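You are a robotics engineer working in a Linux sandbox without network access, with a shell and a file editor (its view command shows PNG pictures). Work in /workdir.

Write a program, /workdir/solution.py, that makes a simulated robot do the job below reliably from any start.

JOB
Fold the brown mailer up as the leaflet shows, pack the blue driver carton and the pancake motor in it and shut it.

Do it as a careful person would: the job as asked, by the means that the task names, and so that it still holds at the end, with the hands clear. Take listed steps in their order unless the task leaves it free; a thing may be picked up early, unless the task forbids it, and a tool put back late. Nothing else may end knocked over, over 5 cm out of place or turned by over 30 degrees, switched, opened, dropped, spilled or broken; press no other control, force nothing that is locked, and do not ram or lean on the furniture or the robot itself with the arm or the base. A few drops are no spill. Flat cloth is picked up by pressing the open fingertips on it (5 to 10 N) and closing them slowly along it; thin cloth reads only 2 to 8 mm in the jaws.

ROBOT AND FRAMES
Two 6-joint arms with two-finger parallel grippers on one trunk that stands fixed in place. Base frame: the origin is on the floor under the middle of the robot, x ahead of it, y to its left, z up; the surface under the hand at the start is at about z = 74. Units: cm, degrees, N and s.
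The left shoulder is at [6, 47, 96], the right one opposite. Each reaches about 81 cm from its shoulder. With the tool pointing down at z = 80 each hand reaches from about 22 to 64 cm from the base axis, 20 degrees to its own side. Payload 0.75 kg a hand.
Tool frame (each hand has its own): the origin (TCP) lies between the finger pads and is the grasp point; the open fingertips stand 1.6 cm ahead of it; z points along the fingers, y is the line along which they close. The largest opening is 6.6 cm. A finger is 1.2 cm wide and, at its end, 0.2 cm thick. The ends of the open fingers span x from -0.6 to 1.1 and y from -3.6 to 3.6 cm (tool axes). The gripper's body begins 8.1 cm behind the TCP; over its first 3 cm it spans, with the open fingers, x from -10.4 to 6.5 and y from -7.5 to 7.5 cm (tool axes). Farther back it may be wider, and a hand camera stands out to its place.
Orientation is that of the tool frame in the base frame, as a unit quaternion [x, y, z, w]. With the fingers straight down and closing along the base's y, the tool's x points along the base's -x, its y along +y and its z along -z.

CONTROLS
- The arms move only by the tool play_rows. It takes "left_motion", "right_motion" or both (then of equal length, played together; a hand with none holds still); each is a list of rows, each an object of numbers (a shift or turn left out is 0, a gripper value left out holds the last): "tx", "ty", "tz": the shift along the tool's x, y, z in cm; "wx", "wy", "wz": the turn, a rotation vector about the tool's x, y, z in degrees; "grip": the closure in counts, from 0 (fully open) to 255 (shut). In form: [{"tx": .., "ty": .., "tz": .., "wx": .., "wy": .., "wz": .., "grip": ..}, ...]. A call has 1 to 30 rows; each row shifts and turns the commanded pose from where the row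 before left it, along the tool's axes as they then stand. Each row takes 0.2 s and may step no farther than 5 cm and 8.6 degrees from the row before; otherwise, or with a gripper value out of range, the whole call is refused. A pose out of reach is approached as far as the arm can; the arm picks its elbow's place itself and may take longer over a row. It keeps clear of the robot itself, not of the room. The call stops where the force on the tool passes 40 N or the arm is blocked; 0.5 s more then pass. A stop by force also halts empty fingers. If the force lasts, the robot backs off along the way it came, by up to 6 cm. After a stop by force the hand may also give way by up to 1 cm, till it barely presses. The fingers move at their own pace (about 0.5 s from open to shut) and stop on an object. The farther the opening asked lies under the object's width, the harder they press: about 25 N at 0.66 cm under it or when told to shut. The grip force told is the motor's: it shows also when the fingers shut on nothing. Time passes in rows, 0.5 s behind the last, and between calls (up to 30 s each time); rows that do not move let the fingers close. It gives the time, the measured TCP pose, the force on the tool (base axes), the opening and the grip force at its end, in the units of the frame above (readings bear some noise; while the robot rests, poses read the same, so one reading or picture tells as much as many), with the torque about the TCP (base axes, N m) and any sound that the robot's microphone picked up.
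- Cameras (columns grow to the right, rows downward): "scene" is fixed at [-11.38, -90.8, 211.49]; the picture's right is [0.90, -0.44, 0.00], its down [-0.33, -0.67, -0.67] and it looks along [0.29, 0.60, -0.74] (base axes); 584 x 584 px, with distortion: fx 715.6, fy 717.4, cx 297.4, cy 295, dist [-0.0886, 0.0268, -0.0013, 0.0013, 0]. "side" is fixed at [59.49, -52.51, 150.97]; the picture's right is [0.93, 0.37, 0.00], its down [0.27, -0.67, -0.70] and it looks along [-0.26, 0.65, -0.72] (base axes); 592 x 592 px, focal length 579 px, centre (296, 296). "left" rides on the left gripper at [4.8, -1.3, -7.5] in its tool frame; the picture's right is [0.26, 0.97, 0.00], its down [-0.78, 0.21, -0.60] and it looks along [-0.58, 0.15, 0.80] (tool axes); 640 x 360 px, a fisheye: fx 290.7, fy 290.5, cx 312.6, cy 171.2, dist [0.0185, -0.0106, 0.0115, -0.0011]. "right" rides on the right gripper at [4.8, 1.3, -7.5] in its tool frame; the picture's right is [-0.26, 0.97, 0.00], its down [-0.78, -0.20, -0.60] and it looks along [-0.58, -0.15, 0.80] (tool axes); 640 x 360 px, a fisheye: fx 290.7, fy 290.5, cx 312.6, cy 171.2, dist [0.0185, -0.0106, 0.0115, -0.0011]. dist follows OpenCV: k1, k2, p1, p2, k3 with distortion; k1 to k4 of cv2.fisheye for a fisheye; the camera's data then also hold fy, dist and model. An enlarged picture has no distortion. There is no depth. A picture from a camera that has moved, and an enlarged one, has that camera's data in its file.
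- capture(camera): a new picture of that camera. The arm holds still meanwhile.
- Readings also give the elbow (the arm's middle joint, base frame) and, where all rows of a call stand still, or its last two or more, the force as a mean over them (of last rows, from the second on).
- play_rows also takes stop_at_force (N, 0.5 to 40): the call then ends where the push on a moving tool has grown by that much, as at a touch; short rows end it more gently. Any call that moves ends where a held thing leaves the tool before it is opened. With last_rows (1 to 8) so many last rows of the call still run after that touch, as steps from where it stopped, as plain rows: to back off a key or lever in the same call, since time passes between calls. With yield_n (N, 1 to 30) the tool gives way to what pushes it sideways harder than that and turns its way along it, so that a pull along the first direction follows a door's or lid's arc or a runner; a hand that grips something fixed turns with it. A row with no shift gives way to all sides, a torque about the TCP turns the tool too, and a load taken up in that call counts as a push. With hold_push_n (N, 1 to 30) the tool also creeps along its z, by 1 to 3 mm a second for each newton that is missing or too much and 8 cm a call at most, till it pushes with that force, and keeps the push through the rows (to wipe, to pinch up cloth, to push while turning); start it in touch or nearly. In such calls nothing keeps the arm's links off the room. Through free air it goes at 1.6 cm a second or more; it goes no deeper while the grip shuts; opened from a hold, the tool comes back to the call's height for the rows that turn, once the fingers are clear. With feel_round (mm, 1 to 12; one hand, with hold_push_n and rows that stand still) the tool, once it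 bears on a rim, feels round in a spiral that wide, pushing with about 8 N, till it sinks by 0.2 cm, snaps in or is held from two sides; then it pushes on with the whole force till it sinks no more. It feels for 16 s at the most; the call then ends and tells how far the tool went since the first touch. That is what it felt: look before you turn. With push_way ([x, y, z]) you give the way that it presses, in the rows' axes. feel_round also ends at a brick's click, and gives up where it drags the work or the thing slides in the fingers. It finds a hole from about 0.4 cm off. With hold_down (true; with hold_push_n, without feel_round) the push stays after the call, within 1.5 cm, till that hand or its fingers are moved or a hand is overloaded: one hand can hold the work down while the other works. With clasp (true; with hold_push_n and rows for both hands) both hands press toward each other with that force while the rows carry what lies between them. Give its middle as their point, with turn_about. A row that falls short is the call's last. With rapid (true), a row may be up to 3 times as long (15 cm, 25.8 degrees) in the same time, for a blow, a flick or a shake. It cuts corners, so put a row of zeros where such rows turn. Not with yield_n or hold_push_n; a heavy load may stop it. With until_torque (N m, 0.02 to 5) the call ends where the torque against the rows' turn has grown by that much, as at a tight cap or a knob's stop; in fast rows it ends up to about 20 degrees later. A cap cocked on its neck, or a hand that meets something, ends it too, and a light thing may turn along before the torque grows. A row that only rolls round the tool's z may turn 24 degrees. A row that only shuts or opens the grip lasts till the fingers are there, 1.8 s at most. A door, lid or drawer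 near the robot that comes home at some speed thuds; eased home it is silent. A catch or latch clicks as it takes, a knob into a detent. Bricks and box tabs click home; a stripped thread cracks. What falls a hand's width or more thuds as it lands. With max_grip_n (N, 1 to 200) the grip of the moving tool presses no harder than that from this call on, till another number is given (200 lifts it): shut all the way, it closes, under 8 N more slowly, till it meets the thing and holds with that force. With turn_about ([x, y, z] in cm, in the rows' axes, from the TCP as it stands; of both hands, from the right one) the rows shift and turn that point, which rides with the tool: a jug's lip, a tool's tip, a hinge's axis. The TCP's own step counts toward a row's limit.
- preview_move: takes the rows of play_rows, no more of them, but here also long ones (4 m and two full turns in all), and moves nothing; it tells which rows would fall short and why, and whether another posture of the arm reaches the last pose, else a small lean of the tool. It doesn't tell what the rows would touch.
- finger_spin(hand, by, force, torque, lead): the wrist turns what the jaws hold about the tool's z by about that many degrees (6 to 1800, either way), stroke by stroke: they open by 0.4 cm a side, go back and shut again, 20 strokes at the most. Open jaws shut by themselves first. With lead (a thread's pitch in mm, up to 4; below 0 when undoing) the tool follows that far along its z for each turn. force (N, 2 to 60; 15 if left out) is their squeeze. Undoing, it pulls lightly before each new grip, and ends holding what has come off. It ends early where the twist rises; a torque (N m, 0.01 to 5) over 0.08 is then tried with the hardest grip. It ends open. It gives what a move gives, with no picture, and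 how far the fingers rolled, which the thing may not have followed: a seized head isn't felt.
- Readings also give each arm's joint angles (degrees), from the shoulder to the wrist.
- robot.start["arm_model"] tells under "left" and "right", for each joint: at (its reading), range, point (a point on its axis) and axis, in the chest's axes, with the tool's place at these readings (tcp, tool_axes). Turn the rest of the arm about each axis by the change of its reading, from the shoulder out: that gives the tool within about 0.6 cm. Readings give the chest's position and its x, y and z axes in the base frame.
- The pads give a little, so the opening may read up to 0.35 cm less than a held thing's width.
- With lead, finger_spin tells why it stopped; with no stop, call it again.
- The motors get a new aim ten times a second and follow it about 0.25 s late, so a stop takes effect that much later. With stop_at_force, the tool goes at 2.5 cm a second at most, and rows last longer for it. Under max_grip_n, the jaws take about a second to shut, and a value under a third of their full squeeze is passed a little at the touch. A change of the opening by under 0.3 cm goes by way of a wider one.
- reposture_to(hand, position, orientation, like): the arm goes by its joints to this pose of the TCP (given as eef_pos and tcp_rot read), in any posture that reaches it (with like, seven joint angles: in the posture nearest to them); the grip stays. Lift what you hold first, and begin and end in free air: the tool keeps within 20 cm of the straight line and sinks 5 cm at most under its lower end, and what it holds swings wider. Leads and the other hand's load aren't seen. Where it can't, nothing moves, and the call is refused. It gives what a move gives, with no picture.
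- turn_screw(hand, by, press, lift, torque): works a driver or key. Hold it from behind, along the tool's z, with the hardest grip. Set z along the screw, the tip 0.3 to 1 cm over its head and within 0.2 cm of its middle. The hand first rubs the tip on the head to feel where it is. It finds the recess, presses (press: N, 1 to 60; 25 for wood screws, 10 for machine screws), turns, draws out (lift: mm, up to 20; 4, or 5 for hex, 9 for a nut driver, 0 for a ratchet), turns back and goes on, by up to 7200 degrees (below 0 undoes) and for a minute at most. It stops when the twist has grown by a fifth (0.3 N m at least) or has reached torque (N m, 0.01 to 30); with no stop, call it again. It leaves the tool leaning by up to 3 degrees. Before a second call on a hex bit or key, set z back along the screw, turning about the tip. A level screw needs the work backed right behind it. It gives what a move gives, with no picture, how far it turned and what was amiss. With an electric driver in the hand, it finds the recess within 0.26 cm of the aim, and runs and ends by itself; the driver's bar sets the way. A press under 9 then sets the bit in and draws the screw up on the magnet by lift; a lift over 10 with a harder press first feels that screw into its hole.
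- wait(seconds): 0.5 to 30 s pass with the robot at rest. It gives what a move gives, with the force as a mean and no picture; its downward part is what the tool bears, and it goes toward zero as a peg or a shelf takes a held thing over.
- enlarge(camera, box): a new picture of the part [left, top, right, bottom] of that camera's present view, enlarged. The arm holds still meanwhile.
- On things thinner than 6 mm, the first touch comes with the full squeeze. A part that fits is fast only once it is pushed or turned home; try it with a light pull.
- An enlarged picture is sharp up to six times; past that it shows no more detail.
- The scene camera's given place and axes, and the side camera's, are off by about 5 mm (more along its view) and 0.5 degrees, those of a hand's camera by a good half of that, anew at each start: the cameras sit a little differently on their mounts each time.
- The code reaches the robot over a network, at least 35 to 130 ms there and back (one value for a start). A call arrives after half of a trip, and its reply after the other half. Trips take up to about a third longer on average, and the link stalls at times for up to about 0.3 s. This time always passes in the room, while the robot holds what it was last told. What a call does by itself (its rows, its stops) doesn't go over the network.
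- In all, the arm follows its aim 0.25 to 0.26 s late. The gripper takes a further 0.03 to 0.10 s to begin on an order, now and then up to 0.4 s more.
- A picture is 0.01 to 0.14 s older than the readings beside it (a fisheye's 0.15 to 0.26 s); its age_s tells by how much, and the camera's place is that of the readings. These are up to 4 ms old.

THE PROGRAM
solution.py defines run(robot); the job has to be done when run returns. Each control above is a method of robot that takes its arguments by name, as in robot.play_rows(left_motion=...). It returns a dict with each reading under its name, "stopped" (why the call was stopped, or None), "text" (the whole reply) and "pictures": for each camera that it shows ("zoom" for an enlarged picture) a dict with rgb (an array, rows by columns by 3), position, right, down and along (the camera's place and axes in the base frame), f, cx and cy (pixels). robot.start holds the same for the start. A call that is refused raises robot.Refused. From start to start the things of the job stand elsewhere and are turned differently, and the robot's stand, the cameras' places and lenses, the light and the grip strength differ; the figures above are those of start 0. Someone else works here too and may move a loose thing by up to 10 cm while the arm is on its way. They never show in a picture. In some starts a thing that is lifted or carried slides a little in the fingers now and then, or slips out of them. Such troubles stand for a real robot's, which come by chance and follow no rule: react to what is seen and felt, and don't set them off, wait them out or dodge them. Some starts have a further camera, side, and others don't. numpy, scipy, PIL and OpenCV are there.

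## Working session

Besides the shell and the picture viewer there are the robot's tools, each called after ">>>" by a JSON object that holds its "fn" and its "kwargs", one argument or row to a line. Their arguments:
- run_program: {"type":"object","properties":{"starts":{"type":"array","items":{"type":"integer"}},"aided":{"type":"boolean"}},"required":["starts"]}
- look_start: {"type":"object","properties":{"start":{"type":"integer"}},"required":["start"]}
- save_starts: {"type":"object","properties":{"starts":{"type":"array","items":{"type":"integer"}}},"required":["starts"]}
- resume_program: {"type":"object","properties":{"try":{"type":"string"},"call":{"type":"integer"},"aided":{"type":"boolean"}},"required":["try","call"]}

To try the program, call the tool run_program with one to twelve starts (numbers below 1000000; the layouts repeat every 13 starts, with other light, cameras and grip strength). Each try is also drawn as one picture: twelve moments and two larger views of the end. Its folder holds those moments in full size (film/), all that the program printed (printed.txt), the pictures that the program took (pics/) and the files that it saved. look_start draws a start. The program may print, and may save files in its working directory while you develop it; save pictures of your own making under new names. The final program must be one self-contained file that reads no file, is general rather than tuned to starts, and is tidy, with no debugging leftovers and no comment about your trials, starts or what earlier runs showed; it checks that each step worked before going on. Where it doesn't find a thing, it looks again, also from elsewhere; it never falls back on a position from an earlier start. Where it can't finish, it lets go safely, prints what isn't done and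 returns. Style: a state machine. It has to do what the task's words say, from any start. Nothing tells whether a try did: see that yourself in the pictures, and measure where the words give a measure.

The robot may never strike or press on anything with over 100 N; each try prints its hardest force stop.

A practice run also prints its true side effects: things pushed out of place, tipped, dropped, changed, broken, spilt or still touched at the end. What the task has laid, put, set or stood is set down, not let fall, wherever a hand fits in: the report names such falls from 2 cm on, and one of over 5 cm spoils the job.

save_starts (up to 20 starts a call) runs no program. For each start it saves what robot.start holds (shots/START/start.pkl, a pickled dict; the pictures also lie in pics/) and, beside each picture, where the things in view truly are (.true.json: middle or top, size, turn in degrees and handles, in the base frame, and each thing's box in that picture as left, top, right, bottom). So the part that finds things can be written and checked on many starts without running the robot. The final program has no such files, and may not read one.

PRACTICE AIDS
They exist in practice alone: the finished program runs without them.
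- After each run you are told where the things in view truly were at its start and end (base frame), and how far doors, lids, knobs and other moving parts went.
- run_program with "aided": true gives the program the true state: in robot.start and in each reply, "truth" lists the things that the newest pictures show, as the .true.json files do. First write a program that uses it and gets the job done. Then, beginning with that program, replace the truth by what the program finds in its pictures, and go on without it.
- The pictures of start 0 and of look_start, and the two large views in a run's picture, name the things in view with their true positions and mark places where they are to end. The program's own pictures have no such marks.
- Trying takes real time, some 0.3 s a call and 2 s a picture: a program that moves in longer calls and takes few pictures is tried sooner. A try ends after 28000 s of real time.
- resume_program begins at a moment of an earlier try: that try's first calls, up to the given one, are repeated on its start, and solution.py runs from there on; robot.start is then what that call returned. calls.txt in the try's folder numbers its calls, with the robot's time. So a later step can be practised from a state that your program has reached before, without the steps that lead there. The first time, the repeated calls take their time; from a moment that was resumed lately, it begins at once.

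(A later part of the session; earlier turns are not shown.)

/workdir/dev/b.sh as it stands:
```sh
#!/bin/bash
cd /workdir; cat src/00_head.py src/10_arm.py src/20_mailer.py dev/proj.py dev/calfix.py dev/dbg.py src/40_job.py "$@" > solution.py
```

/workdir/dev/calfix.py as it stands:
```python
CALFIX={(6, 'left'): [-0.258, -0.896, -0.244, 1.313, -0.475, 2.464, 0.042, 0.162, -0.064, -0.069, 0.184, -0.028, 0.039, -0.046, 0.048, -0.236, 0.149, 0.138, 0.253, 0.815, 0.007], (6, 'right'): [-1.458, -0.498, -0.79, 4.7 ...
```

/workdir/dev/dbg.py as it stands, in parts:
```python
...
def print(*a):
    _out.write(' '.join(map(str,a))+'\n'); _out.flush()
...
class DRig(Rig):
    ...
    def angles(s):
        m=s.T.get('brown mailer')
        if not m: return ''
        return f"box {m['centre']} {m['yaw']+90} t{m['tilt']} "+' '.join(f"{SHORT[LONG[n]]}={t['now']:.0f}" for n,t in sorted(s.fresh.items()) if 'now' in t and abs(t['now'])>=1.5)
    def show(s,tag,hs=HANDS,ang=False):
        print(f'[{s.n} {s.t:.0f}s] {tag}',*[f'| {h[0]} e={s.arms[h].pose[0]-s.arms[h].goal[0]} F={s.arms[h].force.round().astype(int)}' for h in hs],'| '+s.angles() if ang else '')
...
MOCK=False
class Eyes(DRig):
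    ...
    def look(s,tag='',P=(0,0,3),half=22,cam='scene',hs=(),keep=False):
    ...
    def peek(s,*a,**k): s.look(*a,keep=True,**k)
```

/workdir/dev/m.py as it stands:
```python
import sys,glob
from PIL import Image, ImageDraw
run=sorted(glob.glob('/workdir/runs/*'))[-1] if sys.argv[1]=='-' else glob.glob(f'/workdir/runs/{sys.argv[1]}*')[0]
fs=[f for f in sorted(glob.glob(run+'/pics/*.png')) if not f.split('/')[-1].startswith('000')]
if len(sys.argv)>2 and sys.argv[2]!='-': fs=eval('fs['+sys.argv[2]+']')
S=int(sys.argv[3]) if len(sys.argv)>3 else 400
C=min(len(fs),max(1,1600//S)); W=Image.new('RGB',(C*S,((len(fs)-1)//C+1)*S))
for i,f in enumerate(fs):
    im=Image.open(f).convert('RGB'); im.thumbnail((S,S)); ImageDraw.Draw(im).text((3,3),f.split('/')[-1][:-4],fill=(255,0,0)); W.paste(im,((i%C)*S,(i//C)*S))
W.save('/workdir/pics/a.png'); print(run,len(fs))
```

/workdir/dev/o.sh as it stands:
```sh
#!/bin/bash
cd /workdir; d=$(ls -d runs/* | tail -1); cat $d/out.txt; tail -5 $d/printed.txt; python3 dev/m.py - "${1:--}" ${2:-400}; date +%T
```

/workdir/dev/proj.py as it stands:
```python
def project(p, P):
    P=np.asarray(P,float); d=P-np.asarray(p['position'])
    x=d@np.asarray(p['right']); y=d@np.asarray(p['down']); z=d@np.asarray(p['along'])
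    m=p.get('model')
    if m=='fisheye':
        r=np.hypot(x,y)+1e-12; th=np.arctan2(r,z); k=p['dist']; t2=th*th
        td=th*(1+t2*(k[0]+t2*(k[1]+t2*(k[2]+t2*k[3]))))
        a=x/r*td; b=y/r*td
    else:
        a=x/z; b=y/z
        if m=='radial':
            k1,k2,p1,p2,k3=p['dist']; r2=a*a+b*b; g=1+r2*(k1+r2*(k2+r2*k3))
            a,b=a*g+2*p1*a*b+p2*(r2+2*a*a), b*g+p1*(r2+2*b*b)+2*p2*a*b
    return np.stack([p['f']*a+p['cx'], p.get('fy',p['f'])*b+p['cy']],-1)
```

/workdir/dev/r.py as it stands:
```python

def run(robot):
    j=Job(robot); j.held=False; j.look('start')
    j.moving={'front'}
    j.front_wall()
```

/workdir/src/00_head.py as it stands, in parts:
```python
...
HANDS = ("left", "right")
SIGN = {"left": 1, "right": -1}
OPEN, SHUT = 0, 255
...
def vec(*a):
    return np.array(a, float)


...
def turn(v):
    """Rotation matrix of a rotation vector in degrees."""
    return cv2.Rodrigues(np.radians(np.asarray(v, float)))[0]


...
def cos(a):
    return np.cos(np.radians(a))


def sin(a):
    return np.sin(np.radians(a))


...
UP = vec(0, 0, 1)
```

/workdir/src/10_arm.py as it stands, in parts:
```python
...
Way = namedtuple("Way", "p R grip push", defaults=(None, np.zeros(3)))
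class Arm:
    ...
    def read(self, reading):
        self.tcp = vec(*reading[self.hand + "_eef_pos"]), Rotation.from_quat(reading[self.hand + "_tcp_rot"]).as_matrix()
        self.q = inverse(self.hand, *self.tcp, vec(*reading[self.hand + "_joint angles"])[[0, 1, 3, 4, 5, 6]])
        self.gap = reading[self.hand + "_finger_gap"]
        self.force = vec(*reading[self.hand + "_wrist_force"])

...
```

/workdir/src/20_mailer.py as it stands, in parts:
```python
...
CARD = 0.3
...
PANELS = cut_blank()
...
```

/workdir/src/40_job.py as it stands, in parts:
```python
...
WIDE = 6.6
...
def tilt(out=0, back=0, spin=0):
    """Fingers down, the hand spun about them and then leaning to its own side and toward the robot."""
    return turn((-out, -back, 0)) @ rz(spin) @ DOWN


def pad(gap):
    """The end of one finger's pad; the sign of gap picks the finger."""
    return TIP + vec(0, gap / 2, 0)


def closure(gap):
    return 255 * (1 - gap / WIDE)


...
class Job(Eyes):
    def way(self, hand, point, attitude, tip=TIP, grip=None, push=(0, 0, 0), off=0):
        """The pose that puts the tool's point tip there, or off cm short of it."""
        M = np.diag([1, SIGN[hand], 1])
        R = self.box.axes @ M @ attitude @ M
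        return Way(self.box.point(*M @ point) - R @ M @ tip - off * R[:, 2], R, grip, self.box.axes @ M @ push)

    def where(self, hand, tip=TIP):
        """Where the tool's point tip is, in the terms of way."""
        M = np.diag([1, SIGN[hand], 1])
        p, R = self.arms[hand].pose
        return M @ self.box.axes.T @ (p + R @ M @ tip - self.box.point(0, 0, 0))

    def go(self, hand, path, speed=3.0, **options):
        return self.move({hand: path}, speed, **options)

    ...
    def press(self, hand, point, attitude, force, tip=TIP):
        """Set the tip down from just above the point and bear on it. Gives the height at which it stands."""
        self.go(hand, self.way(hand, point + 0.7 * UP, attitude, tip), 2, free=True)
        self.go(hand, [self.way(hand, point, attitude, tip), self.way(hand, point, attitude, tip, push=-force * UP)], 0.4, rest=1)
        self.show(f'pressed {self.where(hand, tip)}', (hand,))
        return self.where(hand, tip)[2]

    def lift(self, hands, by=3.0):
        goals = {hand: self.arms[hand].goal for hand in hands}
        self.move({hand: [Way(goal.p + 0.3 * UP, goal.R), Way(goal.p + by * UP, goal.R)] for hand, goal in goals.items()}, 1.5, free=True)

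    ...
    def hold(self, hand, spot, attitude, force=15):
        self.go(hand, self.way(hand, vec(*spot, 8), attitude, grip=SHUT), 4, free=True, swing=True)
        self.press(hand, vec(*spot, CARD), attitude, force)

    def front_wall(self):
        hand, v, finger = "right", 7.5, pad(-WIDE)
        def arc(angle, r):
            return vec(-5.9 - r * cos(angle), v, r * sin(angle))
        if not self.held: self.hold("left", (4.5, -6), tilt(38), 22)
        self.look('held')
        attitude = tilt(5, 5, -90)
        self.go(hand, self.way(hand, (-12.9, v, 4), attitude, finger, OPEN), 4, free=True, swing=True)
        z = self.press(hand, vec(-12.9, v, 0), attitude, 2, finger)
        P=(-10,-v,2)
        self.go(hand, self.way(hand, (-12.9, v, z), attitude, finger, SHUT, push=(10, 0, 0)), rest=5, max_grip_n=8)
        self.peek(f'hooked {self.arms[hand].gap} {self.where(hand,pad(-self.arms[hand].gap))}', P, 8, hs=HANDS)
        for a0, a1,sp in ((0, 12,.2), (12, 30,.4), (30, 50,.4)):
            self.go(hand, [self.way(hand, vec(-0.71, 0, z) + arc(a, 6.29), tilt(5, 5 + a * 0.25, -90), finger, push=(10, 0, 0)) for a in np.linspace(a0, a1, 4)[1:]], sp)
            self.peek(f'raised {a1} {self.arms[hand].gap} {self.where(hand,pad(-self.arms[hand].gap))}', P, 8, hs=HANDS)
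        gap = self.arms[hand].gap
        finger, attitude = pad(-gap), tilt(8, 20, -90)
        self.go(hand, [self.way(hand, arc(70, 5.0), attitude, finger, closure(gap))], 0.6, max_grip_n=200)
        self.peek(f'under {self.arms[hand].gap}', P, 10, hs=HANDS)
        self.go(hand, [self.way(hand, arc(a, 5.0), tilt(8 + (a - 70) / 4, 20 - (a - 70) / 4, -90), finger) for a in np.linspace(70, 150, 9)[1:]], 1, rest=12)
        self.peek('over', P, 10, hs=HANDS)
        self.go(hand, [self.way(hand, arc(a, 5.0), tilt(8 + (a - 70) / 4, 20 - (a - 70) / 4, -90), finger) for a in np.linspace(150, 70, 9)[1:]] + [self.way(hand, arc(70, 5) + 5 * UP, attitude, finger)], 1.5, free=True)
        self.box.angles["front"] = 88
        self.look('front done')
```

```bash
cd /workdir && python3 - <<'E'
s=open('src/40_job.py').read()
a=s.index("    def front_wall(");
s=s[:a]+'''    def flick(self, hand, edge, inward, crease, angle, force, out=5):
        """Lift a panel off the table by its edge: one finger is shut against the edge and then raised."""
        pivot, axis = crease.pivot, crease.axis
        spin = np.degrees(np.arctan2(inward[1], inward[0])) - 90
        attitude = turn(5 * np.cross(inward, UP)) @ tilt(out, 0, spin) if spin > -135 else turn(5 * np.cross(inward, UP)) @ tilt(out, 0, spin + 180)
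        finger = pad(-WIDE if spin > -135 else WIDE)
        start = edge - 0.75 * inward
        self.go(hand, self.way(hand, start + 4 * UP, attitude, finger, OPEN), 4, free=True, swing=True)
        start[2] = edge[2] = self.press(hand, start, attitude, 2, finger)
        push = 0.7 * force * inward
        self.go(hand, self.way(hand, start, attitude, finger, SHUT, push), rest=4, max_grip_n=force)
        gap = self.arms[hand].gap
        self.show(f'hooked {gap} {self.where(hand, pad(np.sign(finger[1]) * gap))}', HANDS)
        path = []
        for a in np.linspace(0, angle, 7)[1:]:
            Q = turn(axis * a)
            path.append(self.way(hand, pivot + Q @ (edge - pivot) + start - edge, turn(axis * a * 0.3) @ attitude, finger, push=Q @ push))
        self.go(hand, path, 1.5)
        self.peek(f'raised {self.arms[hand].gap}', edge * (1, SIGN[hand], 1), 9, hs=HANDS)
        goal = self.arms[hand].goal
        self.go(hand, [Way(goal.p, goal.R, OPEN), Way(goal.p + 2 * UP, goal.R)], 1, free=True, max_grip_n=200)
        self.look('flicked')

    def front_wall(self):
        hand, v, finger = "right", 7.5, pad(-WIDE)
        def arc(angle, r=5.0):
            return self.way(hand, (-5.9 - r * cos(angle), v, r * sin(angle)), tilt(np.interp(angle, (70, 150), (8, 28)), np.interp(angle, (0, 50, 150), (8, 20, 0)), -90), finger)
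        self.hold("left", (4.5, -6), tilt(36, -5), 22)
        self.flick(hand, vec(-12.19, v, 0), vec(1, 0, 0), PANELS["front"], 35, 9)
        self.go(hand, [arc(25, 8), arc(2.5, 7.2)], 2, free=True)
        P=(-8,-v,2)
        self.go(hand, [arc(3, 5.4), arc(18, 5.3), arc(35, 5.1), arc(50)], 0.8)
        self.peek('50', P, 10, hs=HANDS)
        self.go(hand, [arc(a) for a in np.linspace(50, 150, 9)[1:]], 1, rest=12)
        self.peek('over', P, 10, hs=HANDS)
        self.go(hand, [arc(a) for a in np.linspace(150, 70, 9)[1:]] + [arc(75, 11)], 1.5, free=True)
        self.box.angles["front"] = 88
        self.look('front done')
'''
open('src/40_job.py','w').write(s)
E
dev/b.sh dev/r.py && python3 dev/mock.py
```

```text
10 front_wall:536 [ 65  38  95  -1  36 -45] r rail-stand 1.0
12 front_wall:540 [ 48  50  69  32  51 -81] hands 0.2
13 front_wall:542 [ 63  28  88  -5  46 -44] hands 0.2
time 35 calls 13
```

```bash
cd /workdir && python3 - <<'E'
s=open('src/40_job.py').read()
s=s.replace('''        self.go(hand, [arc(25, 8), arc(2.5, 7.2)], 2, free=True)
''','''        self.lift(["left"], 1)
        self.press("left", vec(4, -1, CARD), tilt(36, -8), 18)
        self.go(hand, [arc(25, 8), arc(2.5, 7.2)], 2, free=True)
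''')
open('src/40_job.py','w').write(s)
E
dev/b.sh dev/r.py && python3 dev/mock.py
```

```text
13 front_wall:538 [ 65  38  95  -1  36 -45] r rail-stand 1.0
time 40 calls 16
```

>>> {"fn": "resume_program", "kwargs": {
  "try": "020_start7",
  "call": 6,
  "aided": true
}}

```text
start 7: the program ran to its end; ended at 53 s after 22 calls; force stops 0; side effects: spares box is still touched; picture: runs/023_start7/film.png
truly, at the start (base frame, cm): brown mailer middle [30.1, 9.2, 74.1], turned -80.0 degrees; blue driver carton middle [46.9, 43.0, 74.9], turned -20.0 degrees; brown mailer inside top [30.5, 9.3, 74.3], turned -80.0 degrees; pancake motor middle [35.3, -25.2, 74.9], turned -84.0 degrees; brown mailer left lid wing middle [45.8, 23.3, 74.1], turned to 0.0 degrees (shut 90.0, open 0.0); brown mailer right outer wall middle [32.4, -3.6, 74.1], turned to -0.0 degrees (shut 90.0, open 0.0); brown mailer right front ear middle [23.5, -4.3, 74.1], turned to -0.0 degrees (shut 90.0, open 0.0); brown mailer right wall top middle [33.0, -7.0, 74.1], turned to 0.0 degrees (shut 90.0, open 0.0); brown mailer left back ear middle [36.7, 22.7, 74.1], turned to 0.0 degrees (shut 90.0, open 0.0); brown mailer right inner wall middle [33.7, -10.4, 74.1], turned to 0.0 degrees (shut 90.0, open 0.0); brown mailer front wall middle [21.2, 7.6, 74.1], turned to 0.0 degrees (shut 90.0, open 0.0); brown mailer right back ear middle [41.0, -1.1, 74.1], turned to 0.0 degrees (shut 90.0, open 0.0); brown mailer left inner wall middle [26.5, 28.8, 74.1], turned to 0.0 degrees (shut 90.0, open 0.0); brown mailer left wall top middle [27.2, 25.4, 74.1], turned to 0.0 degrees (shut 90.0, open 0.0); brown mailer back wall middle [39.0, 10.8, 74.1], turned to -0.0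 degrees (shut 90.0, open 0.0); brown mailer left outer wall middle [27.8, 22.0, 74.1], turned to -0.0 degrees (shut 90.0, open 0.0)
truly, at the end (base frame, cm): brown mailer middle [34.2, 8.8, 74.1], turned -72.0 degrees; blue driver carton middle [46.9, 43.0, 74.9], turned -20.0 degrees; brown mailer inside top [34.5, 8.9, 74.3], turned -72.0 degrees; pancake motor middle [35.3, -25.2, 74.9], turned -84.0 degrees; brown mailer back wall middle [42.8, 11.5, 74.2], turned to 0.1 degrees (shut 90.0, open 0.0); brown mailer right back ear middle [46.3, -0.1, 74.2], turned to 0.1 degrees (shut 90.0, open 0.0); brown mailer left back ear middle [39.0, 23.1, 74.2], turned to 0.0 degrees (shut 90.0, open 0.0); brown mailer lid middle [51.3, 14.2, 74.2], turned to -0.0 degrees (shut 90.0, open 0.0); brown mailer front wall middle [25.6, 6.1, 74.2], turned to 0.2 degrees (shut 90.0, open 0.0); brown mailer right outer wall middle [38.1, -3.6, 74.2], turned to 0.1 degrees (shut 90.0, open 0.0); brown mailer left outer wall middle [30.2, 21.2, 74.2], turned to 0.2 degrees (shut 90.0, open 0.0); brown mailer right front ear middle [29.3, -5.4, 74.2], turned to 0.0 degrees (shut 90.0, open 0.0); brown mailer right wall top middle [39.1, -6.9, 74.2], turned to 0.3 degrees (shut 90.0, open 0.0); brown mailer left wall top middle [29.2, 24.5, 74.2], turned to 0.2 degrees (shut 90.0, open 0.0); brown mailer right lid wing middle [54.7, 3.7, 74.2], turned to 0.0 degrees (shut 90.0, open 0.0); brown mailer left lid wing middle [48.0, 24.8, 74.2], turned to 0.0 degrees (shut 90.0, open 0.0)
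truly, parts that move: brown mailer left lid wing turns from 90 (shut) to 0 (open) degrees: 0 at the start, 0 to 0 on the way, 0 at the end; brown mailer right outer wall turns from 90 (shut) to 0 (open) degrees: -0 at the start, -0 to 0.2 on the way, 0.1 at the end; brown mailer right front ear turns from 90 (shut) to 0 (open) degrees: -0 at the start, -0 to -0 on the way, 0 at the end; brown mailer right wall top turns from 90 (shut) to 0 (open) degrees: 0 at the start, 0 to 0.3 on the way, 0.3 at the end; brown mailer left back ear turns from 90 (shut) to 0 (open) degrees: 0 at the start, 0 to 0 on the way, 0 at the end; brown mailer right inner wall turns from 90 (shut) to 0 (open) degrees: 0 at the start, 0 to 0 on the way, -0 at the end; brown mailer front wall turns from 90 (shut) to 0 (open) degrees: 0 at the start, 0 to 0.4 on the way, 0.2 at the end; brown mailer right back ear turns from 90 (shut) to 0 (open) degrees: 0 at the start, 0 to 0.1 on the way, 0.1 at the end
```

```bash
cd /workdir && dev/o.sh -8: 400
```

```text
[1 15s] start | box [33.7, 8.5, 74.2] 19.0 t0 
[4 21s] pressed [ 4.62 -6.11  0.37] | l e=[ 0.15 -0.07  0.07] F=[-5  4 24] 
[7 28s] pressed [-13.01   7.67   0.05] | r e=[-0.03 -0.15  0.05] F=[-2 -6  8] 
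[8 29s] hooked 4.46 [-11.93   7.84   0.13] | l e=[ 0.27 -0.03  0.05] F=[-3  2 25] | r e=[ 0.05 -0.31 -0.02] F=[-6 -4 -1] 
[10 31s] raised 0.78 | l e=[0.38 0.04 0.04] F=[-1  2 26] | r e=[ 1.27 -0.46 -0.09] F=[-5 -9  1] | box [34.1, 8.8, 74.2] 18.0 t0 
[12 33s] flicked | box [34.1, 8.8, 74.2] 18.0 t0 
[15 38s] pressed [ 4.11 -1.15  0.42] | l e=[ 0.15 -0.1   0.12] F=[-5  4 22] 
[18 43s] 50 | l e=[ 0.17 -0.1   0.12] F=[-4  3 22] | r e=[-0.02 -0.04 -0.04] F=[ 4  9 -5] | box [34.1, 8.8, 74.1] 18.0 t0 
[20 49s] over | l e=[ 0.18 -0.1   0.12] F=[-3  2 22] | r e=[-0.04  0.06 -0.02] F=[-6 -8  3] | box [34.2, 8.8, 74.1] 18.0 t0 
[22 53s] front done | box [34.2, 8.8, 74.1] 18.0 t0 
/workdir/runs/023_start7 7
19:28:51
```

```bash
cd /workdir && cat > dev/r.py <<'E'

def run(robot):
    j=Job(robot); j.look('start'); j.moving={'front'}
    hand,v,finger='right',7.5,pad(-WIDE); a=j.arms[hand]
    j.hold("left", (4.5, -6), tilt(36, -5), 22)
    j.go(hand, j.way(hand, (-13,v,4), tilt(5,5,-90), finger, OPEN), 4, free=True, swing=True)
    for force,speed,out,pitch,down,mode in ((8,.2,0,4,4,0),(8,.5,0,4,4,0),(4,.3,0,4,2,0),(14,.3,0,4,6,0),(8,.3,15,4,4,0),(8,.3,0,10,4,0),(8,.3,0,4,4,1)):
        att=tilt(out,pitch,-90); start=vec(-12.8,v,0)
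        j.go(hand,j.way(hand,start+2*UP,att,finger,OPEN),2,free=True,max_grip_n=200)
        start[2]=j.press(hand,start,att,2,finger); push=vec(.7*force,0,0)
        j.go(hand,j.way(hand,start,att,finger,SHUT,push-down*UP),rest=5,max_grip_n=force); gap=a.gap
        print('  hooked',gap,j.where(hand,pad(-gap)),a.force)
        j.go(hand,j.way(hand,start+1.5*UP,att,finger,closure(gap) if mode else None,push),speed)
        gap=a.gap; print('  raised',gap,j.where(hand,pad(-gap)),a.force)
        j.go(hand,[j.way(hand,start+1.6*UP,att,finger,OPEN)],max_grip_n=200)
        j.go(hand,j.way(hand,start+3*UP,att,finger,OPEN),free=True)
        j.look(f'{force} {speed} {out} {pitch} {down} {mode}')
        j.go(hand,[j.way(hand,(-11.3,v,2.5),att,finger),j.way(hand,(-11.3,v,.25),tilt(0,8,-90),finger),j.way(hand,(-11.3,v,2.5),att,finger)],1,free=True)
E
dev/b.sh dev/r.py && python3 dev/mock.py | tail -3
```

```text
48  [ 68  41  89 -11  44 -35] r rail-stand 0.7
49  [ 68  39  89 -10  46 -36] r rail-stand 0.8
time 97 calls 60
```

>>> {"fn": "resume_program", "kwargs": {
  "try": "020_start7",
  "call": 6,
  "aided": true
}}

```text
start 7: the program ran to its end; ended at 112 s after 68 calls; force stops 0; side effects: spares box is still touched; picture: runs/024_start7/film.png
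truly, at the start (base frame, cm): brown mailer middle [30.1, 9.2, 74.1], turned -80.0 degrees; blue driver carton middle [46.9, 43.0, 74.9], turned -20.0 degrees; brown mailer inside top [30.5, 9.3, 74.3], turned -80.0 degrees; pancake motor middle [35.3, -25.2, 74.9], turned -84.0 degrees; brown mailer left lid wing middle [45.8, 23.3, 74.1], turned to 0.0 degrees (shut 90.0, open 0.0); brown mailer right outer wall middle [32.4, -3.6, 74.1], turned to -0.0 degrees (shut 90.0, open 0.0); brown mailer right front ear middle [23.5, -4.3, 74.1], turned to -0.0 degrees (shut 90.0, open 0.0); brown mailer right wall top middle [33.0, -7.0, 74.1], turned to 0.0 degrees (shut 90.0, open 0.0); brown mailer left back ear middle [36.7, 22.7, 74.1], turned to 0.0 degrees (shut 90.0, open 0.0); brown mailer right inner wall middle [33.7, -10.4, 74.1], turned to 0.0 degrees (shut 90.0, open 0.0); brown mailer front wall middle [21.2, 7.6, 74.1], turned to 0.0 degrees (shut 90.0, open 0.0); brown mailer right back ear middle [41.0, -1.1, 74.1], turned to 0.0 degrees (shut 90.0, open 0.0); brown mailer left inner wall middle [26.5, 28.8, 74.1], turned to 0.0 degrees (shut 90.0, open 0.0); brown mailer left wall top middle [27.2, 25.4, 74.1], turned to 0.0 degrees (shut 90.0, open 0.0); brown mailer back wall middle [39.0, 10.8, 74.1], turned to -0.0 degrees (shut 90.0, open 0.0); brown mailer left outer wall middle [27.8, 22.0, 74.1], turned to -0.0 degrees (shut 90.0, open 0.0)
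truly, at the end (base frame, cm): brown mailer middle [35.3, 9.5, 74.1], turned -72.0 degrees; blue driver carton middle [46.9, 43.0, 74.9], turned -20.0 degrees; brown mailer inside top [35.7, 9.7, 74.3], turned -72.0 degrees; pancake motor middle [35.3, -25.2, 74.9], turned -84.0 degrees; brown mailer right front ear middle [30.7, -4.8, 74.2], turned to 0.0 degrees (shut 90.0, open 0.0); brown mailer back wall middle [44.0, 12.4, 74.2], turned to 0.2 degrees (shut 90.0, open 0.0); brown mailer right back ear middle [47.6, 0.8, 74.2], turned to 0.2 degrees (shut 90.0, open 0.0); brown mailer front wall middle [26.8, 6.7, 74.2], turned to 0.6 degrees (shut 90.0, open 0.0); brown mailer right outer wall middle [39.4, -2.8, 74.2], turned to 0.2 degrees (shut 90.0, open 0.0); brown mailer right wall top middle [40.5, -6.1, 74.2], turned to 0.2 degrees (shut 90.0, open 0.0); brown mailer lid middle [52.4, 15.1, 74.2], turned to -0.0 degrees (shut 90.0, open 0.0); brown mailer right lid wing middle [55.9, 4.7, 74.2], turned to 0.1 degrees (shut 90.0, open 0.0); brown mailer right inner wall middle [41.6, -9.4, 74.2], turned to -0.0 degrees (shut 90.0, open 0.0); brown mailer left back ear middle [40.0, 23.8, 74.2], turned to 0.0 degrees (shut 90.0, open 0.0); brown mailer left outer wall middle [31.3, 21.9, 74.2], turned to 0.5 degrees (shut 90.0, open 0.0); brown mailer left front ear middle [23.1, 18.3, 74.2], turned to 0.2 degrees (shut 90.0, open 0.0)
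truly, parts that move: brown mailer left lid wing turns from 90 (shut) to 0 (open) degrees: 0 at the start, 0 to 0 on the way, 0 at the end; brown mailer right outer wall turns from 90 (shut) to 0 (open) degrees: -0 at the start, -0 to 0.3 on the way, 0.2 at the end; brown mailer right front ear turns from 90 (shut) to 0 (open) degrees: -0 at the start, -0 to -0 on the way, 0 at the end; brown mailer right wall top turns from 90 (shut) to 0 (open) degrees: 0 at the start, 0 to 0.3 on the way, 0.2 at the end; brown mailer left back ear turns from 90 (shut) to 0 (open) degrees: 0 at the start, 0 to 0 on the way, 0 at the end; brown mailer right inner wall turns from 90 (shut) to 0 (open) degrees: 0 at the start, 0 to 0 on the way, -0 at the end; brown mailer front wall turns from 90 (shut) to 0 (open) degrees: 0 at the start, 0 to 8 on the way, 0.6 at the end; brown mailer right back ear turns from 90 (shut) to 0 (open) degrees: 0 at the start, 0 to 0.2 on the way, 0.2 at the end
```

```bash
cd /workdir && dev/o.sh -8: 400
```

```text
[1 15s] start | box [33.7, 8.5, 74.2] 19.0 t0 
[4 21s] pressed [ 4.62 -6.1   0.36] | l e=[ 0.15 -0.06  0.06] F=[-4  4 26] 
[8 29s] pressed [-12.76   7.45   0.04] | r e=[0.03 0.06 0.04] F=[-1 -2  6] 
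  hooked 5.06 [-12.03   7.67   0.01] [-6.4 -7.9  2.2]
  raised 3.55 [-11.84   7.57   1.23] [-3.4  4.8 -7.8]
[13 34s] 8 0.2 0 4 4 0 | box [33.9, 8.6, 74.1] 18.0 t0 
[17 41s] pressed [-12.93   7.61   0.04] | r e=[-0.09 -0.14  0.02] F=[-1 -2 11] 
  hooked 5.18 [-11.98   8.03   0.  ] [-5.7 -7.8  4.6]
  raised 4.05 [-11.9    7.96   1.04] [-4.4 -0.6 -7.8]
[22 46s] 8 0.5 0 4 4 0 | box [34.0, 8.7, 74.2] 18.0 t0 
[26 52s] pressed [-12.92   7.58   0.01] | r e=[-0.09 -0.1   0.01] F=[0 2 8] 
  hooked 4.83 [-12.09   7.61   0.03] [-6.2 -5.8  4. ]
  raised 3.58 [-12.04   7.65   1.01] [-4.2 -0.8 -7.9]
[31 58s] 4 0.3 0 4 2 0 | box [34.1, 8.7, 74.2] 18.0 t0 
[35 64s] pressed [-12.86   7.53   0.04] | r e=[-0.05 -0.04  0.04] F=[ 1  5 11] 
  hooked 4.44 [-11.91   7.89  -0.01] [-10.   -5.4  15.9]
  raised 1.45 [-10.63   7.77   1.22] [-8.3 -1.5 -7.7]
[40 70s] 14 0.3 0 4 6 0 | box [35.2, 9.4, 74.2] 19.0 t0 
[44 77s] pressed [-12.85   7.53   0.16] | r e=[-0.03 -0.04  0.15] F=[-1 -2 12] 
  hooked 4.73 [-12.09   8.     0.14] [-4.1 -1.6 -2.5]
  raised 3.84 [-12.02   7.92   0.93] [-2.8  3.  -7.6]
[49 84s] 8 0.3 15 4 4 0 | box [35.3, 9.5, 74.1] 19.0 t0 
[53 91s] pressed [-12.87   7.43   0.05] | r e=[-0.09  0.05  0.05] F=[1 3 8] 
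  hooked 5.29 [-12.16   7.9    0.01] [-5.4 -1.2  9.7]
  raised 4.12 [-12.08   7.82   1.22] [-4.1  0.3 -7.5]
[58 97s] 8 0.3 0 10 4 0 | box [35.4, 9.6, 74.2] 18.0 t0 
[62 103s] pressed [-12.82   7.45   0.  ] | r e=[-0.03  0.03 -0.  ] F=[0 0 8] 
  hooked 5.67 [-12.7    7.44  -0.01] [-8.1 -5.7 11.9]
  raised 5.69 [-10.96   8.43   1.65] [ 0.2  1.4 -5.7]
[67 109s] 8 0.3 0 4 4 1 | box [35.3, 9.5, 74.1] 18.0 t0 
/workdir/runs/024_start7 8
19:32:40
```

```bash
cd /workdir && python3 - <<'E'
s=open('src/40_job.py').read()
s=s.replace("push = 0.7 * force * inward","push = force * inward").replace("finger, SHUT, push), rest=4,","finger, SHUT, 0.7 * push - 4 * UP), rest=5,")
s=s.replace("start = edge - 0.75 * inward","start = edge - 0.65 * inward")
s=s.replace('''turn(axis * a * 0.3) @ attitude, finger, push=Q @ push))
        self.go(hand, path, 1.5)
        self.peek(f'raised {self.arms[hand].gap}', edge * (1, SIGN[hand], 1), 9, hs=HANDS)
''','''turn(axis * a * 0.3) @ attitude, finger, push=Q @ push))
        for k in (0, 2, 4):
            self.go(hand, path[k:k + 2], 0.35)
            gap = self.arms[hand].gap
            self.peek(f'raised {gap} {self.where(hand, pad(np.sign(finger[1]) * gap))}', edge * (1, SIGN[hand], 1), 9, hs=HANDS)
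''')
s=s.replace('PANELS["front"], 35, 9)','PANELS["front"], 36, 8, 0)')
open('src/40_job.py','w').write(s)
E
cat > dev/r.py <<'E'

def run(robot):
    j=Job(robot); j.look('start')
    j.moving={'front'}
    j.front_wall()
E
dev/b.sh dev/r.py && python3 dev/mock.py
```

```text
11 front_wall:537/flick:529 [ 62  44  71   4  70 -50] hands 2.0
15 front_wall:540 [ 65  38  95  -1  36 -45] r rail-stand 1.0
time 43 calls 18
```

>>> {"fn": "resume_program", "kwargs": {
  "try": "020_start7",
  "call": 6,
  "aided": true
}}

```text
start 7: the program ran to its end; ended at 56 s after 26 calls; force stops 0; side effects: spares box is still touched; picture: runs/025_start7/film.png
truly, at the start (base frame, cm): brown mailer middle [30.1, 9.2, 74.1], turned -80.0 degrees; blue driver carton middle [46.9, 43.0, 74.9], turned -20.0 degrees; brown mailer inside top [30.5, 9.3, 74.3], turned -80.0 degrees; pancake motor middle [35.3, -25.2, 74.9], turned -84.0 degrees; brown mailer left lid wing middle [45.8, 23.3, 74.1], turned to 0.0 degrees (shut 90.0, open 0.0); brown mailer right outer wall middle [32.4, -3.6, 74.1], turned to -0.0 degrees (shut 90.0, open 0.0); brown mailer right front ear middle [23.5, -4.3, 74.1], turned to -0.0 degrees (shut 90.0, open 0.0); brown mailer right wall top middle [33.0, -7.0, 74.1], turned to 0.0 degrees (shut 90.0, open 0.0); brown mailer left back ear middle [36.7, 22.7, 74.1], turned to 0.0 degrees (shut 90.0, open 0.0); brown mailer right inner wall middle [33.7, -10.4, 74.1], turned to 0.0 degrees (shut 90.0, open 0.0); brown mailer front wall middle [21.2, 7.6, 74.1], turned to 0.0 degrees (shut 90.0, open 0.0); brown mailer right back ear middle [41.0, -1.1, 74.1], turned to 0.0 degrees (shut 90.0, open 0.0); brown mailer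 left inner wall middle [26.5, 28.8, 74.1], turned to 0.0 degrees (shut 90.0, open 0.0); brown mailer left wall top middle [27.2, 25.4, 74.1], turned to 0.0 degrees (shut 90.0, open 0.0); brown mailer back wall middle [39.0, 10.8, 74.1], turned to -0.0 degrees (shut 90.0, open 0.0); brown mailer left outer wall middle [27.8, 22.0, 74.1], turned to -0.0 degrees (shut 90.0, open 0.0)
truly, at the end (base frame, cm): brown mailer middle [34.0, 8.3, 74.1], turned -71.0 degrees; blue driver carton middle [46.9, 43.0, 74.9], turned -20.0 degrees; brown mailer inside top [34.3, 8.5, 74.3], turned -71.0 degrees; pancake motor middle [35.3, -25.2, 74.9], turned -84.0 degrees; brown mailer back wall middle [42.5, 11.4, 74.1], turned to 0.0 degrees (shut 90.0, open 0.0); brown mailer left back ear middle [38.3, 22.7, 74.2], turned to 0.0 degrees (shut 90.0, open 0.0); brown mailer right back ear middle [46.4, -0.1, 74.2], turned to 0.1 degrees (shut 90.0, open 0.0); brown mailer lid middle [50.9, 14.3, 74.2], turned to -0.0 degrees (shut 90.0, open 0.0); brown mailer front wall middle [25.4, 5.3, 74.2], turned to 1.1 degrees (shut 90.0, open 0.0); brown mailer left outer wall middle [29.6, 20.6, 74.2], turned to 0.0 degrees (shut 90.0, open 0.0); brown mailer right outer wall middle [38.3, -3.9, 74.2], turned to 0.0 degrees (shut 90.0, open 0.0); brown mailer right front ear middle [29.6, -6.1, 74.2], turned to 0.0 degrees (shut 90.0, open 0.0); brown mailer right wall top middle [39.4, -7.2, 74.2], turned to 0.3 degrees (shut 90.0, open 0.0); brown mailer left wall top middle [28.5, 23.9, 74.2], turned to 0.4 degrees (shut 90.0, open 0.0); brown mailer left lid wing middle [47.3, 24.7, 74.2], turned to 0.0 degrees (shut 90.0, open 0.0); brown mailer right lid wing middle [54.6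, 3.9, 74.2], turned to 0.0 degrees (shut 90.0, open 0.0)
truly, parts that move: brown mailer left lid wing turns from 90 (shut) to 0 (open) degrees: 0 at the start, 0 to 0 on the way, 0 at the end; brown mailer right outer wall turns from 90 (shut) to 0 (open) degrees: -0 at the start, -0 to 0.1 on the way, 0 at the end; brown mailer right front ear turns from 90 (shut) to 0 (open) degrees: -0 at the start, -0 to -0 on the way, 0 at the end; brown mailer right wall top turns from 90 (shut) to 0 (open) degrees: 0 at the start, 0 to 0.3 on the way, 0.3 at the end; brown mailer left back ear turns from 90 (shut) to 0 (open) degrees: 0 at the start, 0 to 0 on the way, 0 at the end; brown mailer right inner wall turns from 90 (shut) to 0 (open) degrees: 0 at the start, 0 to 0 on the way, -0 at the end; brown mailer front wall turns from 90 (shut) to 0 (open) degrees: 0 at the start, 0 to 1.1 on the way, 1.1 at the end; brown mailer right back ear turns from 90 (shut) to 0 (open) degrees: 0 at the start, 0 to 0.1 on the way, 0.1 at the end
```

```bash
cd /workdir && dev/o.sh -8: 400
```

```text
[1 15s] start | box [33.7, 8.5, 74.2] 19.0 t0 
[4 21s] pressed [ 4.64 -6.15  0.37] | l e=[ 0.18 -0.1   0.07] F=[-1  3 24] 
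[7 28s] pressed [-12.83   7.54   0.01] | r e=[ 0.01 -0.02  0.01] F=[ 3  4 10] 
[8 29s] hooked 5.55 [-12.75   7.52  -0.  ] | l e=[ 0.2  -0.08  0.05] F=[-1  2 24] | r e=[-0.42 -0.1  -0.07] F=[-7 -4 12] 
[10 31s] raised 4.1 [-9.65  8.66  1.54] | l e=[ 0.23 -0.08  0.06] F=[-3  3 25] | r e=[ 2.08 -0.56  0.23] F=[-4 -7  2] | box [33.8, 8.5, 74.2] 19.0 t0 
[12 32s] raised 1.46 [-8.16  8.62  2.51] | l e=[ 0.23 -0.08  0.06] F=[-3  2 24] | r e=[ 1.83 -0.56  0.05] F=[-4 -6  2] | box [33.8, 8.5, 74.2] 19.0 t0 
[14 34s] raised 0.0 [-7.13  8.58  3.19] | l e=[ 0.24 -0.1   0.05] F=[-2  2 25] | r e=[ 1.49 -0.62 -0.18] F=[-6 -9  2] | box [33.8, 8.5, 74.2] 19.0 t0 
[16 36s] flicked | box [33.8, 8.5, 74.2] 19.0 t0 
[19 41s] pressed [ 4.2  -1.21  0.4 ] | l e=[ 0.26 -0.13  0.1 ] F=[-2  4 24] 
[22 46s] 50 | l e=[ 0.26 -0.13  0.1 ] F=[-2  2 23] | r e=[ 0.04  0.01 -0.08] F=[ 5 10 -5] | box [34.0, 8.3, 74.1] 19.0 t0 
[24 52s] over | l e=[ 0.26 -0.13  0.1 ] F=[-1  1 22] | r e=[-0.04  0.11  0.01] F=[-6 -7  2] | box [34.0, 8.3, 74.1] 19.0 t0 
[26 56s] front done | box [34.0, 8.3, 74.1] 19.0 t0 
/workdir/runs/025_start7 8
19:34:50
```

```bash
cd /workdir && python3 - <<'E'
s=open('src/40_job.py').read()
a=s.index("        push = force * inward"); b=s.index("        path = []")
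s=s[:a]+'''        push = force * inward
        for up in (0, 0.06, 0.12, 0.18):
            self.go(hand, self.way(hand, start + up * UP, attitude, finger, SHUT, 0.5 * push), rest=4, max_grip_n=force)
            gap = self.arms[hand].gap
            at = self.where(hand, pad(np.sign(finger[1]) * gap))
            self.show(f'hooked {gap} {at}', HANDS)
            if MOCK or (at - edge) @ inward > -0.25:
                break
        self.go(hand, self.way(hand, start - 0.1 * UP, attitude, finger, push=0.7 * push - 6 * UP), rest=1)
        gap = self.arms[hand].gap
        self.show(f'seated {gap} {self.where(hand, pad(np.sign(finger[1]) * gap))}', HANDS)
'''+s[b:]
s=s.replace("turn(5 * np.cross","turn(6 * np.cross")
open('src/40_job.py','w').write(s)
E
dev/b.sh dev/r.py && python3 dev/mock.py
```

```text
16 front_wall:547 [ 65  38  95  -1  36 -45] r rail-stand 1.0
time 44 calls 19
```

>>> {"fn": "resume_program", "kwargs": {
  "try": "020_start7",
  "call": 6,
  "aided": true
}}

```text
start 7: the program ran to its end; ended at 58 s after 27 calls; force stops 0; side effects: spares box is still touched; picture: runs/026_start7/film.png
truly, at the start (base frame, cm): brown mailer middle [30.1, 9.2, 74.1], turned -80.0 degrees; blue driver carton middle [46.9, 43.0, 74.9], turned -20.0 degrees; brown mailer inside top [30.5, 9.3, 74.3], turned -80.0 degrees; pancake motor middle [35.3, -25.2, 74.9], turned -84.0 degrees; brown mailer left lid wing middle [45.8, 23.3, 74.1], turned to 0.0 degrees (shut 90.0, open 0.0); brown mailer right outer wall middle [32.4, -3.6, 74.1], turned to -0.0 degrees (shut 90.0, open 0.0); brown mailer right front ear middle [23.5, -4.3, 74.1], turned to -0.0 degrees (shut 90.0, open 0.0); brown mailer right wall top middle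 [33.0, -7.0, 74.1], turned to 0.0 degrees (shut 90.0, open 0.0); brown mailer left back ear middle [36.7, 22.7, 74.1], turned to 0.0 degrees (shut 90.0, open 0.0); brown mailer right inner wall middle [33.7, -10.4, 74.1], turned to 0.0 degrees (shut 90.0, open 0.0); brown mailer front wall middle [21.2, 7.6, 74.1], turned to 0.0 degrees (shut 90.0, open 0.0); brown mailer right back ear middle [41.0, -1.1, 74.1], turned to 0.0 degrees (shut 90.0, open 0.0); brown mailer left inner wall middle [26.5, 28.8, 74.1], turned to 0.0 degrees (shut 90.0, open 0.0); brown mailer left wall top middle [27.2, 25.4, 74.1], turned to 0.0 degrees (shut 90.0, open 0.0); brown mailer back wall middle [39.0, 10.8, 74.1], turned to -0.0 degrees (shut 90.0, open 0.0); brown mailer left outer wall middle [27.8, 22.0, 74.1], turned to -0.0 degrees (shut 90.0, open 0.0)
truly, at the end (base frame, cm): brown mailer middle [34.7, 9.1, 74.1], turned -73.0 degrees; blue driver carton middle [46.9, 43.0, 74.9], turned -20.0 degrees; brown mailer inside top [35.1, 9.3, 74.3], turned -73.0 degrees; pancake motor middle [35.3, -25.2, 74.9], turned -84.0 degrees; brown mailer back wall middle [43.4, 11.7, 74.2], turned to 0.0 degrees (shut 90.0, open 0.0); brown mailer left back ear middle [39.8, 23.3, 74.2], turned to 0.0 degrees (shut 90.0, open 0.0); brown mailer right back ear middle [46.7, 0.1, 74.2], turned to 0.1 degrees (shut 90.0, open 0.0); brown mailer lid middle [51.9, 14.3, 74.2], turned to -0.0 degrees (shut 90.0, open 0.0); brown mailer front wall middle [26.1, 6.6, 74.2], turned to 0.4 degrees (shut 90.0, open 0.0); brown mailer left outer wall middle [31.0, 21.6, 74.2], turned to 0.2 degrees (shut 90.0, open 0.0); brown mailer right outer wall middle [38.4, -3.3, 74.2], turned to 0.2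 degrees (shut 90.0, open 0.0); brown mailer right front ear middle [29.6, -5.0, 74.2], turned to 1.2 degrees (shut 90.0, open 0.0); brown mailer right wall top middle [39.4, -6.7, 74.2], turned to 0.3 degrees (shut 90.0, open 0.0); brown mailer left wall top middle [30.0, 24.9, 74.2], turned to 0.2 degrees (shut 90.0, open 0.0); brown mailer left lid wing middle [48.8, 24.9, 74.2], turned to 0.0 degrees (shut 90.0, open 0.0); brown mailer right lid wing middle [55.1, 3.7, 74.2], turned to 0.0 degrees (shut 90.0, open 0.0)
truly, parts that move: brown mailer left lid wing turns from 90 (shut) to 0 (open) degrees: 0 at the start, 0 to 0 on the way, 0 at the end; brown mailer right outer wall turns from 90 (shut) to 0 (open) degrees: -0 at the start, -0 to 0.8 on the way, 0.2 at the end; brown mailer right front ear turns from 90 (shut) to 0 (open) degrees: -0 at the start, -0 to 1.2 on the way, 1.2 at the end; brown mailer right wall top turns from 90 (shut) to 0 (open) degrees: 0 at the start, 0 to 0.3 on the way, 0.3 at the end; brown mailer left back ear turns from 90 (shut) to 0 (open) degrees: 0 at the start, 0 to 0 on the way, 0 at the end; brown mailer right inner wall turns from 90 (shut) to 0 (open) degrees: 0 at the start, 0 to 0 on the way, -0 at the end; brown mailer front wall turns from 90 (shut) to 0 (open) degrees: 0 at the start, -0.1 to 14.8 on the way, 0.4 at the end; brown mailer right back ear turns from 90 (shut) to 0 (open) degrees: 0 at the start, 0 to 0.1 on the way, 0.1 at the end
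```

```bash
cd /workdir && dev/o.sh -8: 400
```

```text
[1 15s] start | box [33.7, 8.5, 74.2] 19.0 t0 
[4 21s] pressed [ 4.62 -6.07  0.35] | l e=[ 0.13 -0.03  0.05] F=[-5  5 26] 
[7 28s] pressed [-13.01   7.69   0.04] | r e=[-0.09 -0.23  0.01] F=[-2 -6  7] 
[8 30s] hooked 4.76 [-11.97   7.87   0.09] | l e=[ 0.2  -0.    0.04] F=[-4  4 26] | r e=[ 0.08 -0.35 -0.06] F=[-4 -4  2] 
[9 31s] seated 3.96 [-11.95   7.69   0.  ] | l e=[0.25 0.03 0.04] F=[-4  3 24] | r e=[-0.33 -0.28 -0.09] F=[ -9 -13  16] 
[11 32s] raised 3.3 [-11.69   7.32   1.15] | l e=[0.44 0.11 0.06] F=[-1  3 26] | r e=[-0.66 -0.01 -0.29] F=[-14 -14   2] | box [34.3, 9.0, 74.3] 17.0 t1 F=7
[13 34s] raised 2.63 [-11.27   7.27   2.04] | l e=[0.72 0.26 0.08] F=[ 0  2 24] | r e=[-0.98 -0.05 -0.54] F=[-13 -11   2] | box [34.5, 9.1, 74.4] 17.0 t3 B=3 F=11
[15 36s] raised 2.25 [-10.93   7.14   2.74] | l e=[0.87 0.4  0.09] F=[ 0  3 24] | r e=[-1.49 -0.08 -0.85] F=[-15 -14   2] | box [34.7, 9.2, 74.5] 17.0 t4 B=4 F=15
[17 38s] flicked | box [34.7, 9.2, 74.2] 17.0 t0 
[20 43s] pressed [ 4.04 -1.13  0.42] | l e=[ 0.08 -0.11  0.11] F=[-3  3 23] 
[23 48s] 50 | l e=[ 0.09 -0.11  0.11] F=[-2  2 22] | r e=[ 0.01  0.08 -0.06] F=[ 4 10 -4] | box [34.7, 9.2, 74.1] 17.0 t0 
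[25 54s] over | l e=[ 0.1  -0.12  0.12] F=[-2  3 22] | r e=[-0.08  0.1  -0.02] F=[-7 -8  3] | box [34.7, 9.1, 74.1] 17.0 t0 
[27 58s] front done | box [34.7, 9.1, 74.1] 17.0 t0 
/workdir/runs/026_start7 8
19:37:14
```

```bash
cd /workdir && python3 - <<'E'
s=open('src/40_job.py').read()
s=s.replace("max_grip_n=force)","max_grip_n=force / 2)").replace("SHUT, 0.5 * push","SHUT, 0.3 * push").replace("push=0.7 * push - 6 * UP","push=0.6 * push - 5 * UP")
s=s.replace("push=Q @ push))","push=Q @ (0.8 * push + a / 12 * UP)))")
s=s.replace('PANELS["front"], 36, 8, 0)','PANELS["front"], 42, 11, 0)')
s=s.replace('self.hold("left", (4.5, -6), tilt(36, -5), 22)','self.hold("left", (1.5, -3), tilt(40, -12), 22)')
s=s.replace('self.press("left", vec(4, -1, CARD), tilt(36, -8), 18)','self.press("left", vec(2, 2, CARD), tilt(36, -12), 18)')
open('src/40_job.py','w').write(s)
E
dev/b.sh dev/r.py && python3 dev/mock.py
```

```text
16 front_wall:547 [ 65  38  95  -1  36 -45] r rail-stand 1.0
time 45 calls 19
```

>>> {"fn": "resume_program", "kwargs": {
  "try": "020_start7",
  "call": 6,
  "aided": true
}}

```text
start 7: the program ran to its end; ended at 59 s after 27 calls; force stops 1, the hardest at 40 N; side effects: none; picture: runs/027_start7/film.png
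truly, at the start (base frame, cm): brown mailer middle [30.1, 9.2, 74.1], turned -80.0 degrees; blue driver carton middle [46.9, 43.0, 74.9], turned -20.0 degrees; brown mailer inside top [30.5, 9.3, 74.3], turned -80.0 degrees; pancake motor middle [35.3, -25.2, 74.9], turned -84.0 degrees; brown mailer left lid wing middle [45.8, 23.3, 74.1], turned to 0.0 degrees (shut 90.0, open 0.0); brown mailer right outer wall middle [32.4, -3.6, 74.1], turned to -0.0 degrees (shut 90.0, open 0.0); brown mailer right front ear middle [23.5, -4.3, 74.1], turned to -0.0 degrees (shut 90.0, open 0.0); brown mailer right wall top middle [33.0, -7.0, 74.1], turned to 0.0 degrees (shut 90.0, open 0.0); brown mailer left back ear middle [36.7, 22.7, 74.1], turned to 0.0 degrees (shut 90.0, open 0.0); brown mailer right inner wall middle [33.7, -10.4, 74.1], turned to 0.0 degrees (shut 90.0, open 0.0); brown mailer front wall middle [21.2, 7.6, 74.1], turned to 0.0 degrees (shut 90.0, open 0.0); brown mailer right back ear middle [41.0, -1.1, 74.1], turned to 0.0 degrees (shut 90.0, open 0.0); brown mailer left inner wall middle [26.5, 28.8, 74.1], turned to 0.0 degrees (shut 90.0, open 0.0); brown mailer left wall top middle [27.2, 25.4, 74.1], turned to 0.0 degrees (shut 90.0, open 0.0); brown mailer back wall middle [39.0, 10.8, 74.1], turned to -0.0 degrees (shut 90.0, open 0.0); brown mailer left outer wall middle [27.8, 22.0, 74.1], turned to -0.0 degrees (shut 90.0, open 0.0)
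truly, at the end (base frame, cm): brown mailer middle [39.6, 13.3, 74.2], turned -49.0 degrees; blue driver carton middle [46.9, 43.0, 74.9], turned -20.0 degrees; brown mailer inside top [39.9, 13.6, 74.3], turned -49.0 degrees; pancake motor middle [35.3, -25.2, 74.9], turned -84.0 degrees; brown mailer front wall middle [33.0, 7.7, 75.5], turned to 26.1 degrees (shut 90.0, open 0.0); brown mailer left front ear middle [25.2, 17.0, 75.5], turned to 0.0 degrees (shut 90.0, open 0.0); brown mailer left outer wall middle [31.2, 23.2, 74.2], turned to 0.0 degrees (shut 90.0, open 0.0); brown mailer back wall middle [46.5, 19.2, 74.2], turned to -0.0 degrees (shut 90.0, open 0.0); brown mailer right front ear middle [41.0, -1.5, 75.5], turned to 0.0 degrees (shut 90.0, open 0.0); brown mailer right outer wall middle [48.1, 3.5, 74.2], turned to 0.0 degrees (shut 90.0, open 0.0); brown mailer left wall top middle [28.9, 25.9, 74.2], turned to 0.3 degrees (shut 90.0, open 0.0); brown mailer left back ear middle [38.5, 28.3, 74.2], turned to 0.2 degrees (shut 90.0, open 0.0); brown mailer right back ear middle [54.3, 9.9, 74.2], turned to 0.0 degrees (shut 90.0, open 0.0); brown mailer right wall top middle [50.3, 0.8, 74.2], turned to 0.2 degrees (shut 90.0, open 0.0); brown mailer left inner wall middle [26.7, 28.5, 74.2], turned to -0.0 degrees (shut 90.0, open 0.0); brown mailer lid middle [53.3, 25.0, 74.2], turned to 0.0 degrees (shut 90.0, open 0.0)
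truly, parts that move: brown mailer left lid wing turns from 90 (shut) to 0 (open) degrees: 0 at the start, 0 to 0 on the way, 0 at the end; brown mailer right outer wall turns from 90 (shut) to 0 (open) degrees: -0 at the start, -0 to 0.1 on the way, 0 at the end; brown mailer right front ear turns from 90 (shut) to 0 (open) degrees: -0 at the start, -0 to -0 on the way, 0 at the end; brown mailer right wall top turns from 90 (shut) to 0 (open) degrees: 0 at the start, 0 to 0.3 on the way, 0.2 at the end; brown mailer left back ear turns from 90 (shut) to 0 (open) degrees: 0 at the start, 0 to 0.2 on the way, 0.2 at the end; brown mailer right inner wall turns from 90 (shut) to 0 (open) degrees: 0 at the start, 0 to 0 on the way, -0 at the end; brown mailer front wall turns from 90 (shut) to 0 (open) degrees: 0 at the start, 0 to 34.2 on the way, 26.1 at the end; brown mailer right back ear turns from 90 (shut) to 0 (open) degrees: 0 at the start, 0 to 0 on the way, 0 at the end
```

```bash
cd /workdir && dev/o.sh -8: 400
```

```text
[1 15s] start | box [33.7, 8.5, 74.2] 19.0 t0 
[4 21s] pressed [ 1.71 -3.11  0.47] | l e=[ 0.23 -0.03  0.17] F=[-3  2 26] 
[7 28s] pressed [-12.97   7.5    0.03] | r e=[-0.12 -0.05  0.03] F=[-3 -7  7] 
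[8 30s] hooked 4.68 [-12.     7.95   0.05] | l e=[ 0.24 -0.04  0.16] F=[-1  3 27] | r e=[ 0.02 -0.43 -0.09] F=[-4 -4  6] 
[9 31s] seated 4.68 [-12.01   7.95   0.04] | l e=[ 0.24 -0.04  0.16] F=[-2  1 25] | r e=[ 0.01 -0.43  0.  ] F=[-8 -8 14] 
[11 33s] raised 4.7 [-11.85   7.95   1.2 ] | l e=[ 0.26 -0.03  0.16] F=[-2  2 26] | r e=[-0.01 -0.43 -0.4 ] F=[-13 -16   1] | box [33.9, 8.4, 74.1] 19.0 t0 F=11
[13 34s] raised 4.71 [-11.28   7.96   2.53] | l e=[0.37 0.05 0.15] F=[-1  2 25] | r e=[ 0.02 -0.43 -0.43] F=[-15 -17   2] | box [34.0, 8.5, 74.1] 19.0 t0 F=24
[15 36s] raised 2.83 [-7.31  8.89  3.99] | l e=[0.4  0.06 0.15] F=[-2  3 27] | r e=[ 2.36 -0.71  0.01] F=[-1 -1  2] | box [34.0, 8.5, 74.1] 20.0 t0 F=8
[17 38s] flicked | box [34.0, 8.5, 74.1] 20.0 t0 F=8
[20 44s] pressed [2.14 1.91 0.48] | l e=[ 0.16 -0.03  0.18] F=[-3  4 24] 
STOP 22 stopped in row 10 (left hand): the force on the tool passed its limit at 40 N (the readings are from after the
[23 49s] 50 | l e=[0. 0. 0.] F=[-2  2  5] | r e=[0. 0. 0.] F=[-2 -6  2] | box [34.5, 8.6, 74.3] 21.0 t2 B=2 F=25
[25 55s] over | l e=[0.26 0.15 0.06] F=[0 1 1] | r e=[0.06 0.21 0.6 ] F=[-8 -8  1] | box [39.6, 13.3, 74.2] 40.0 t1 F=34
[27 59s] front done | box [39.6, 13.3, 74.2] 41.0 t0 F=26
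/workdir/runs/027_start7 8
19:39:18
```

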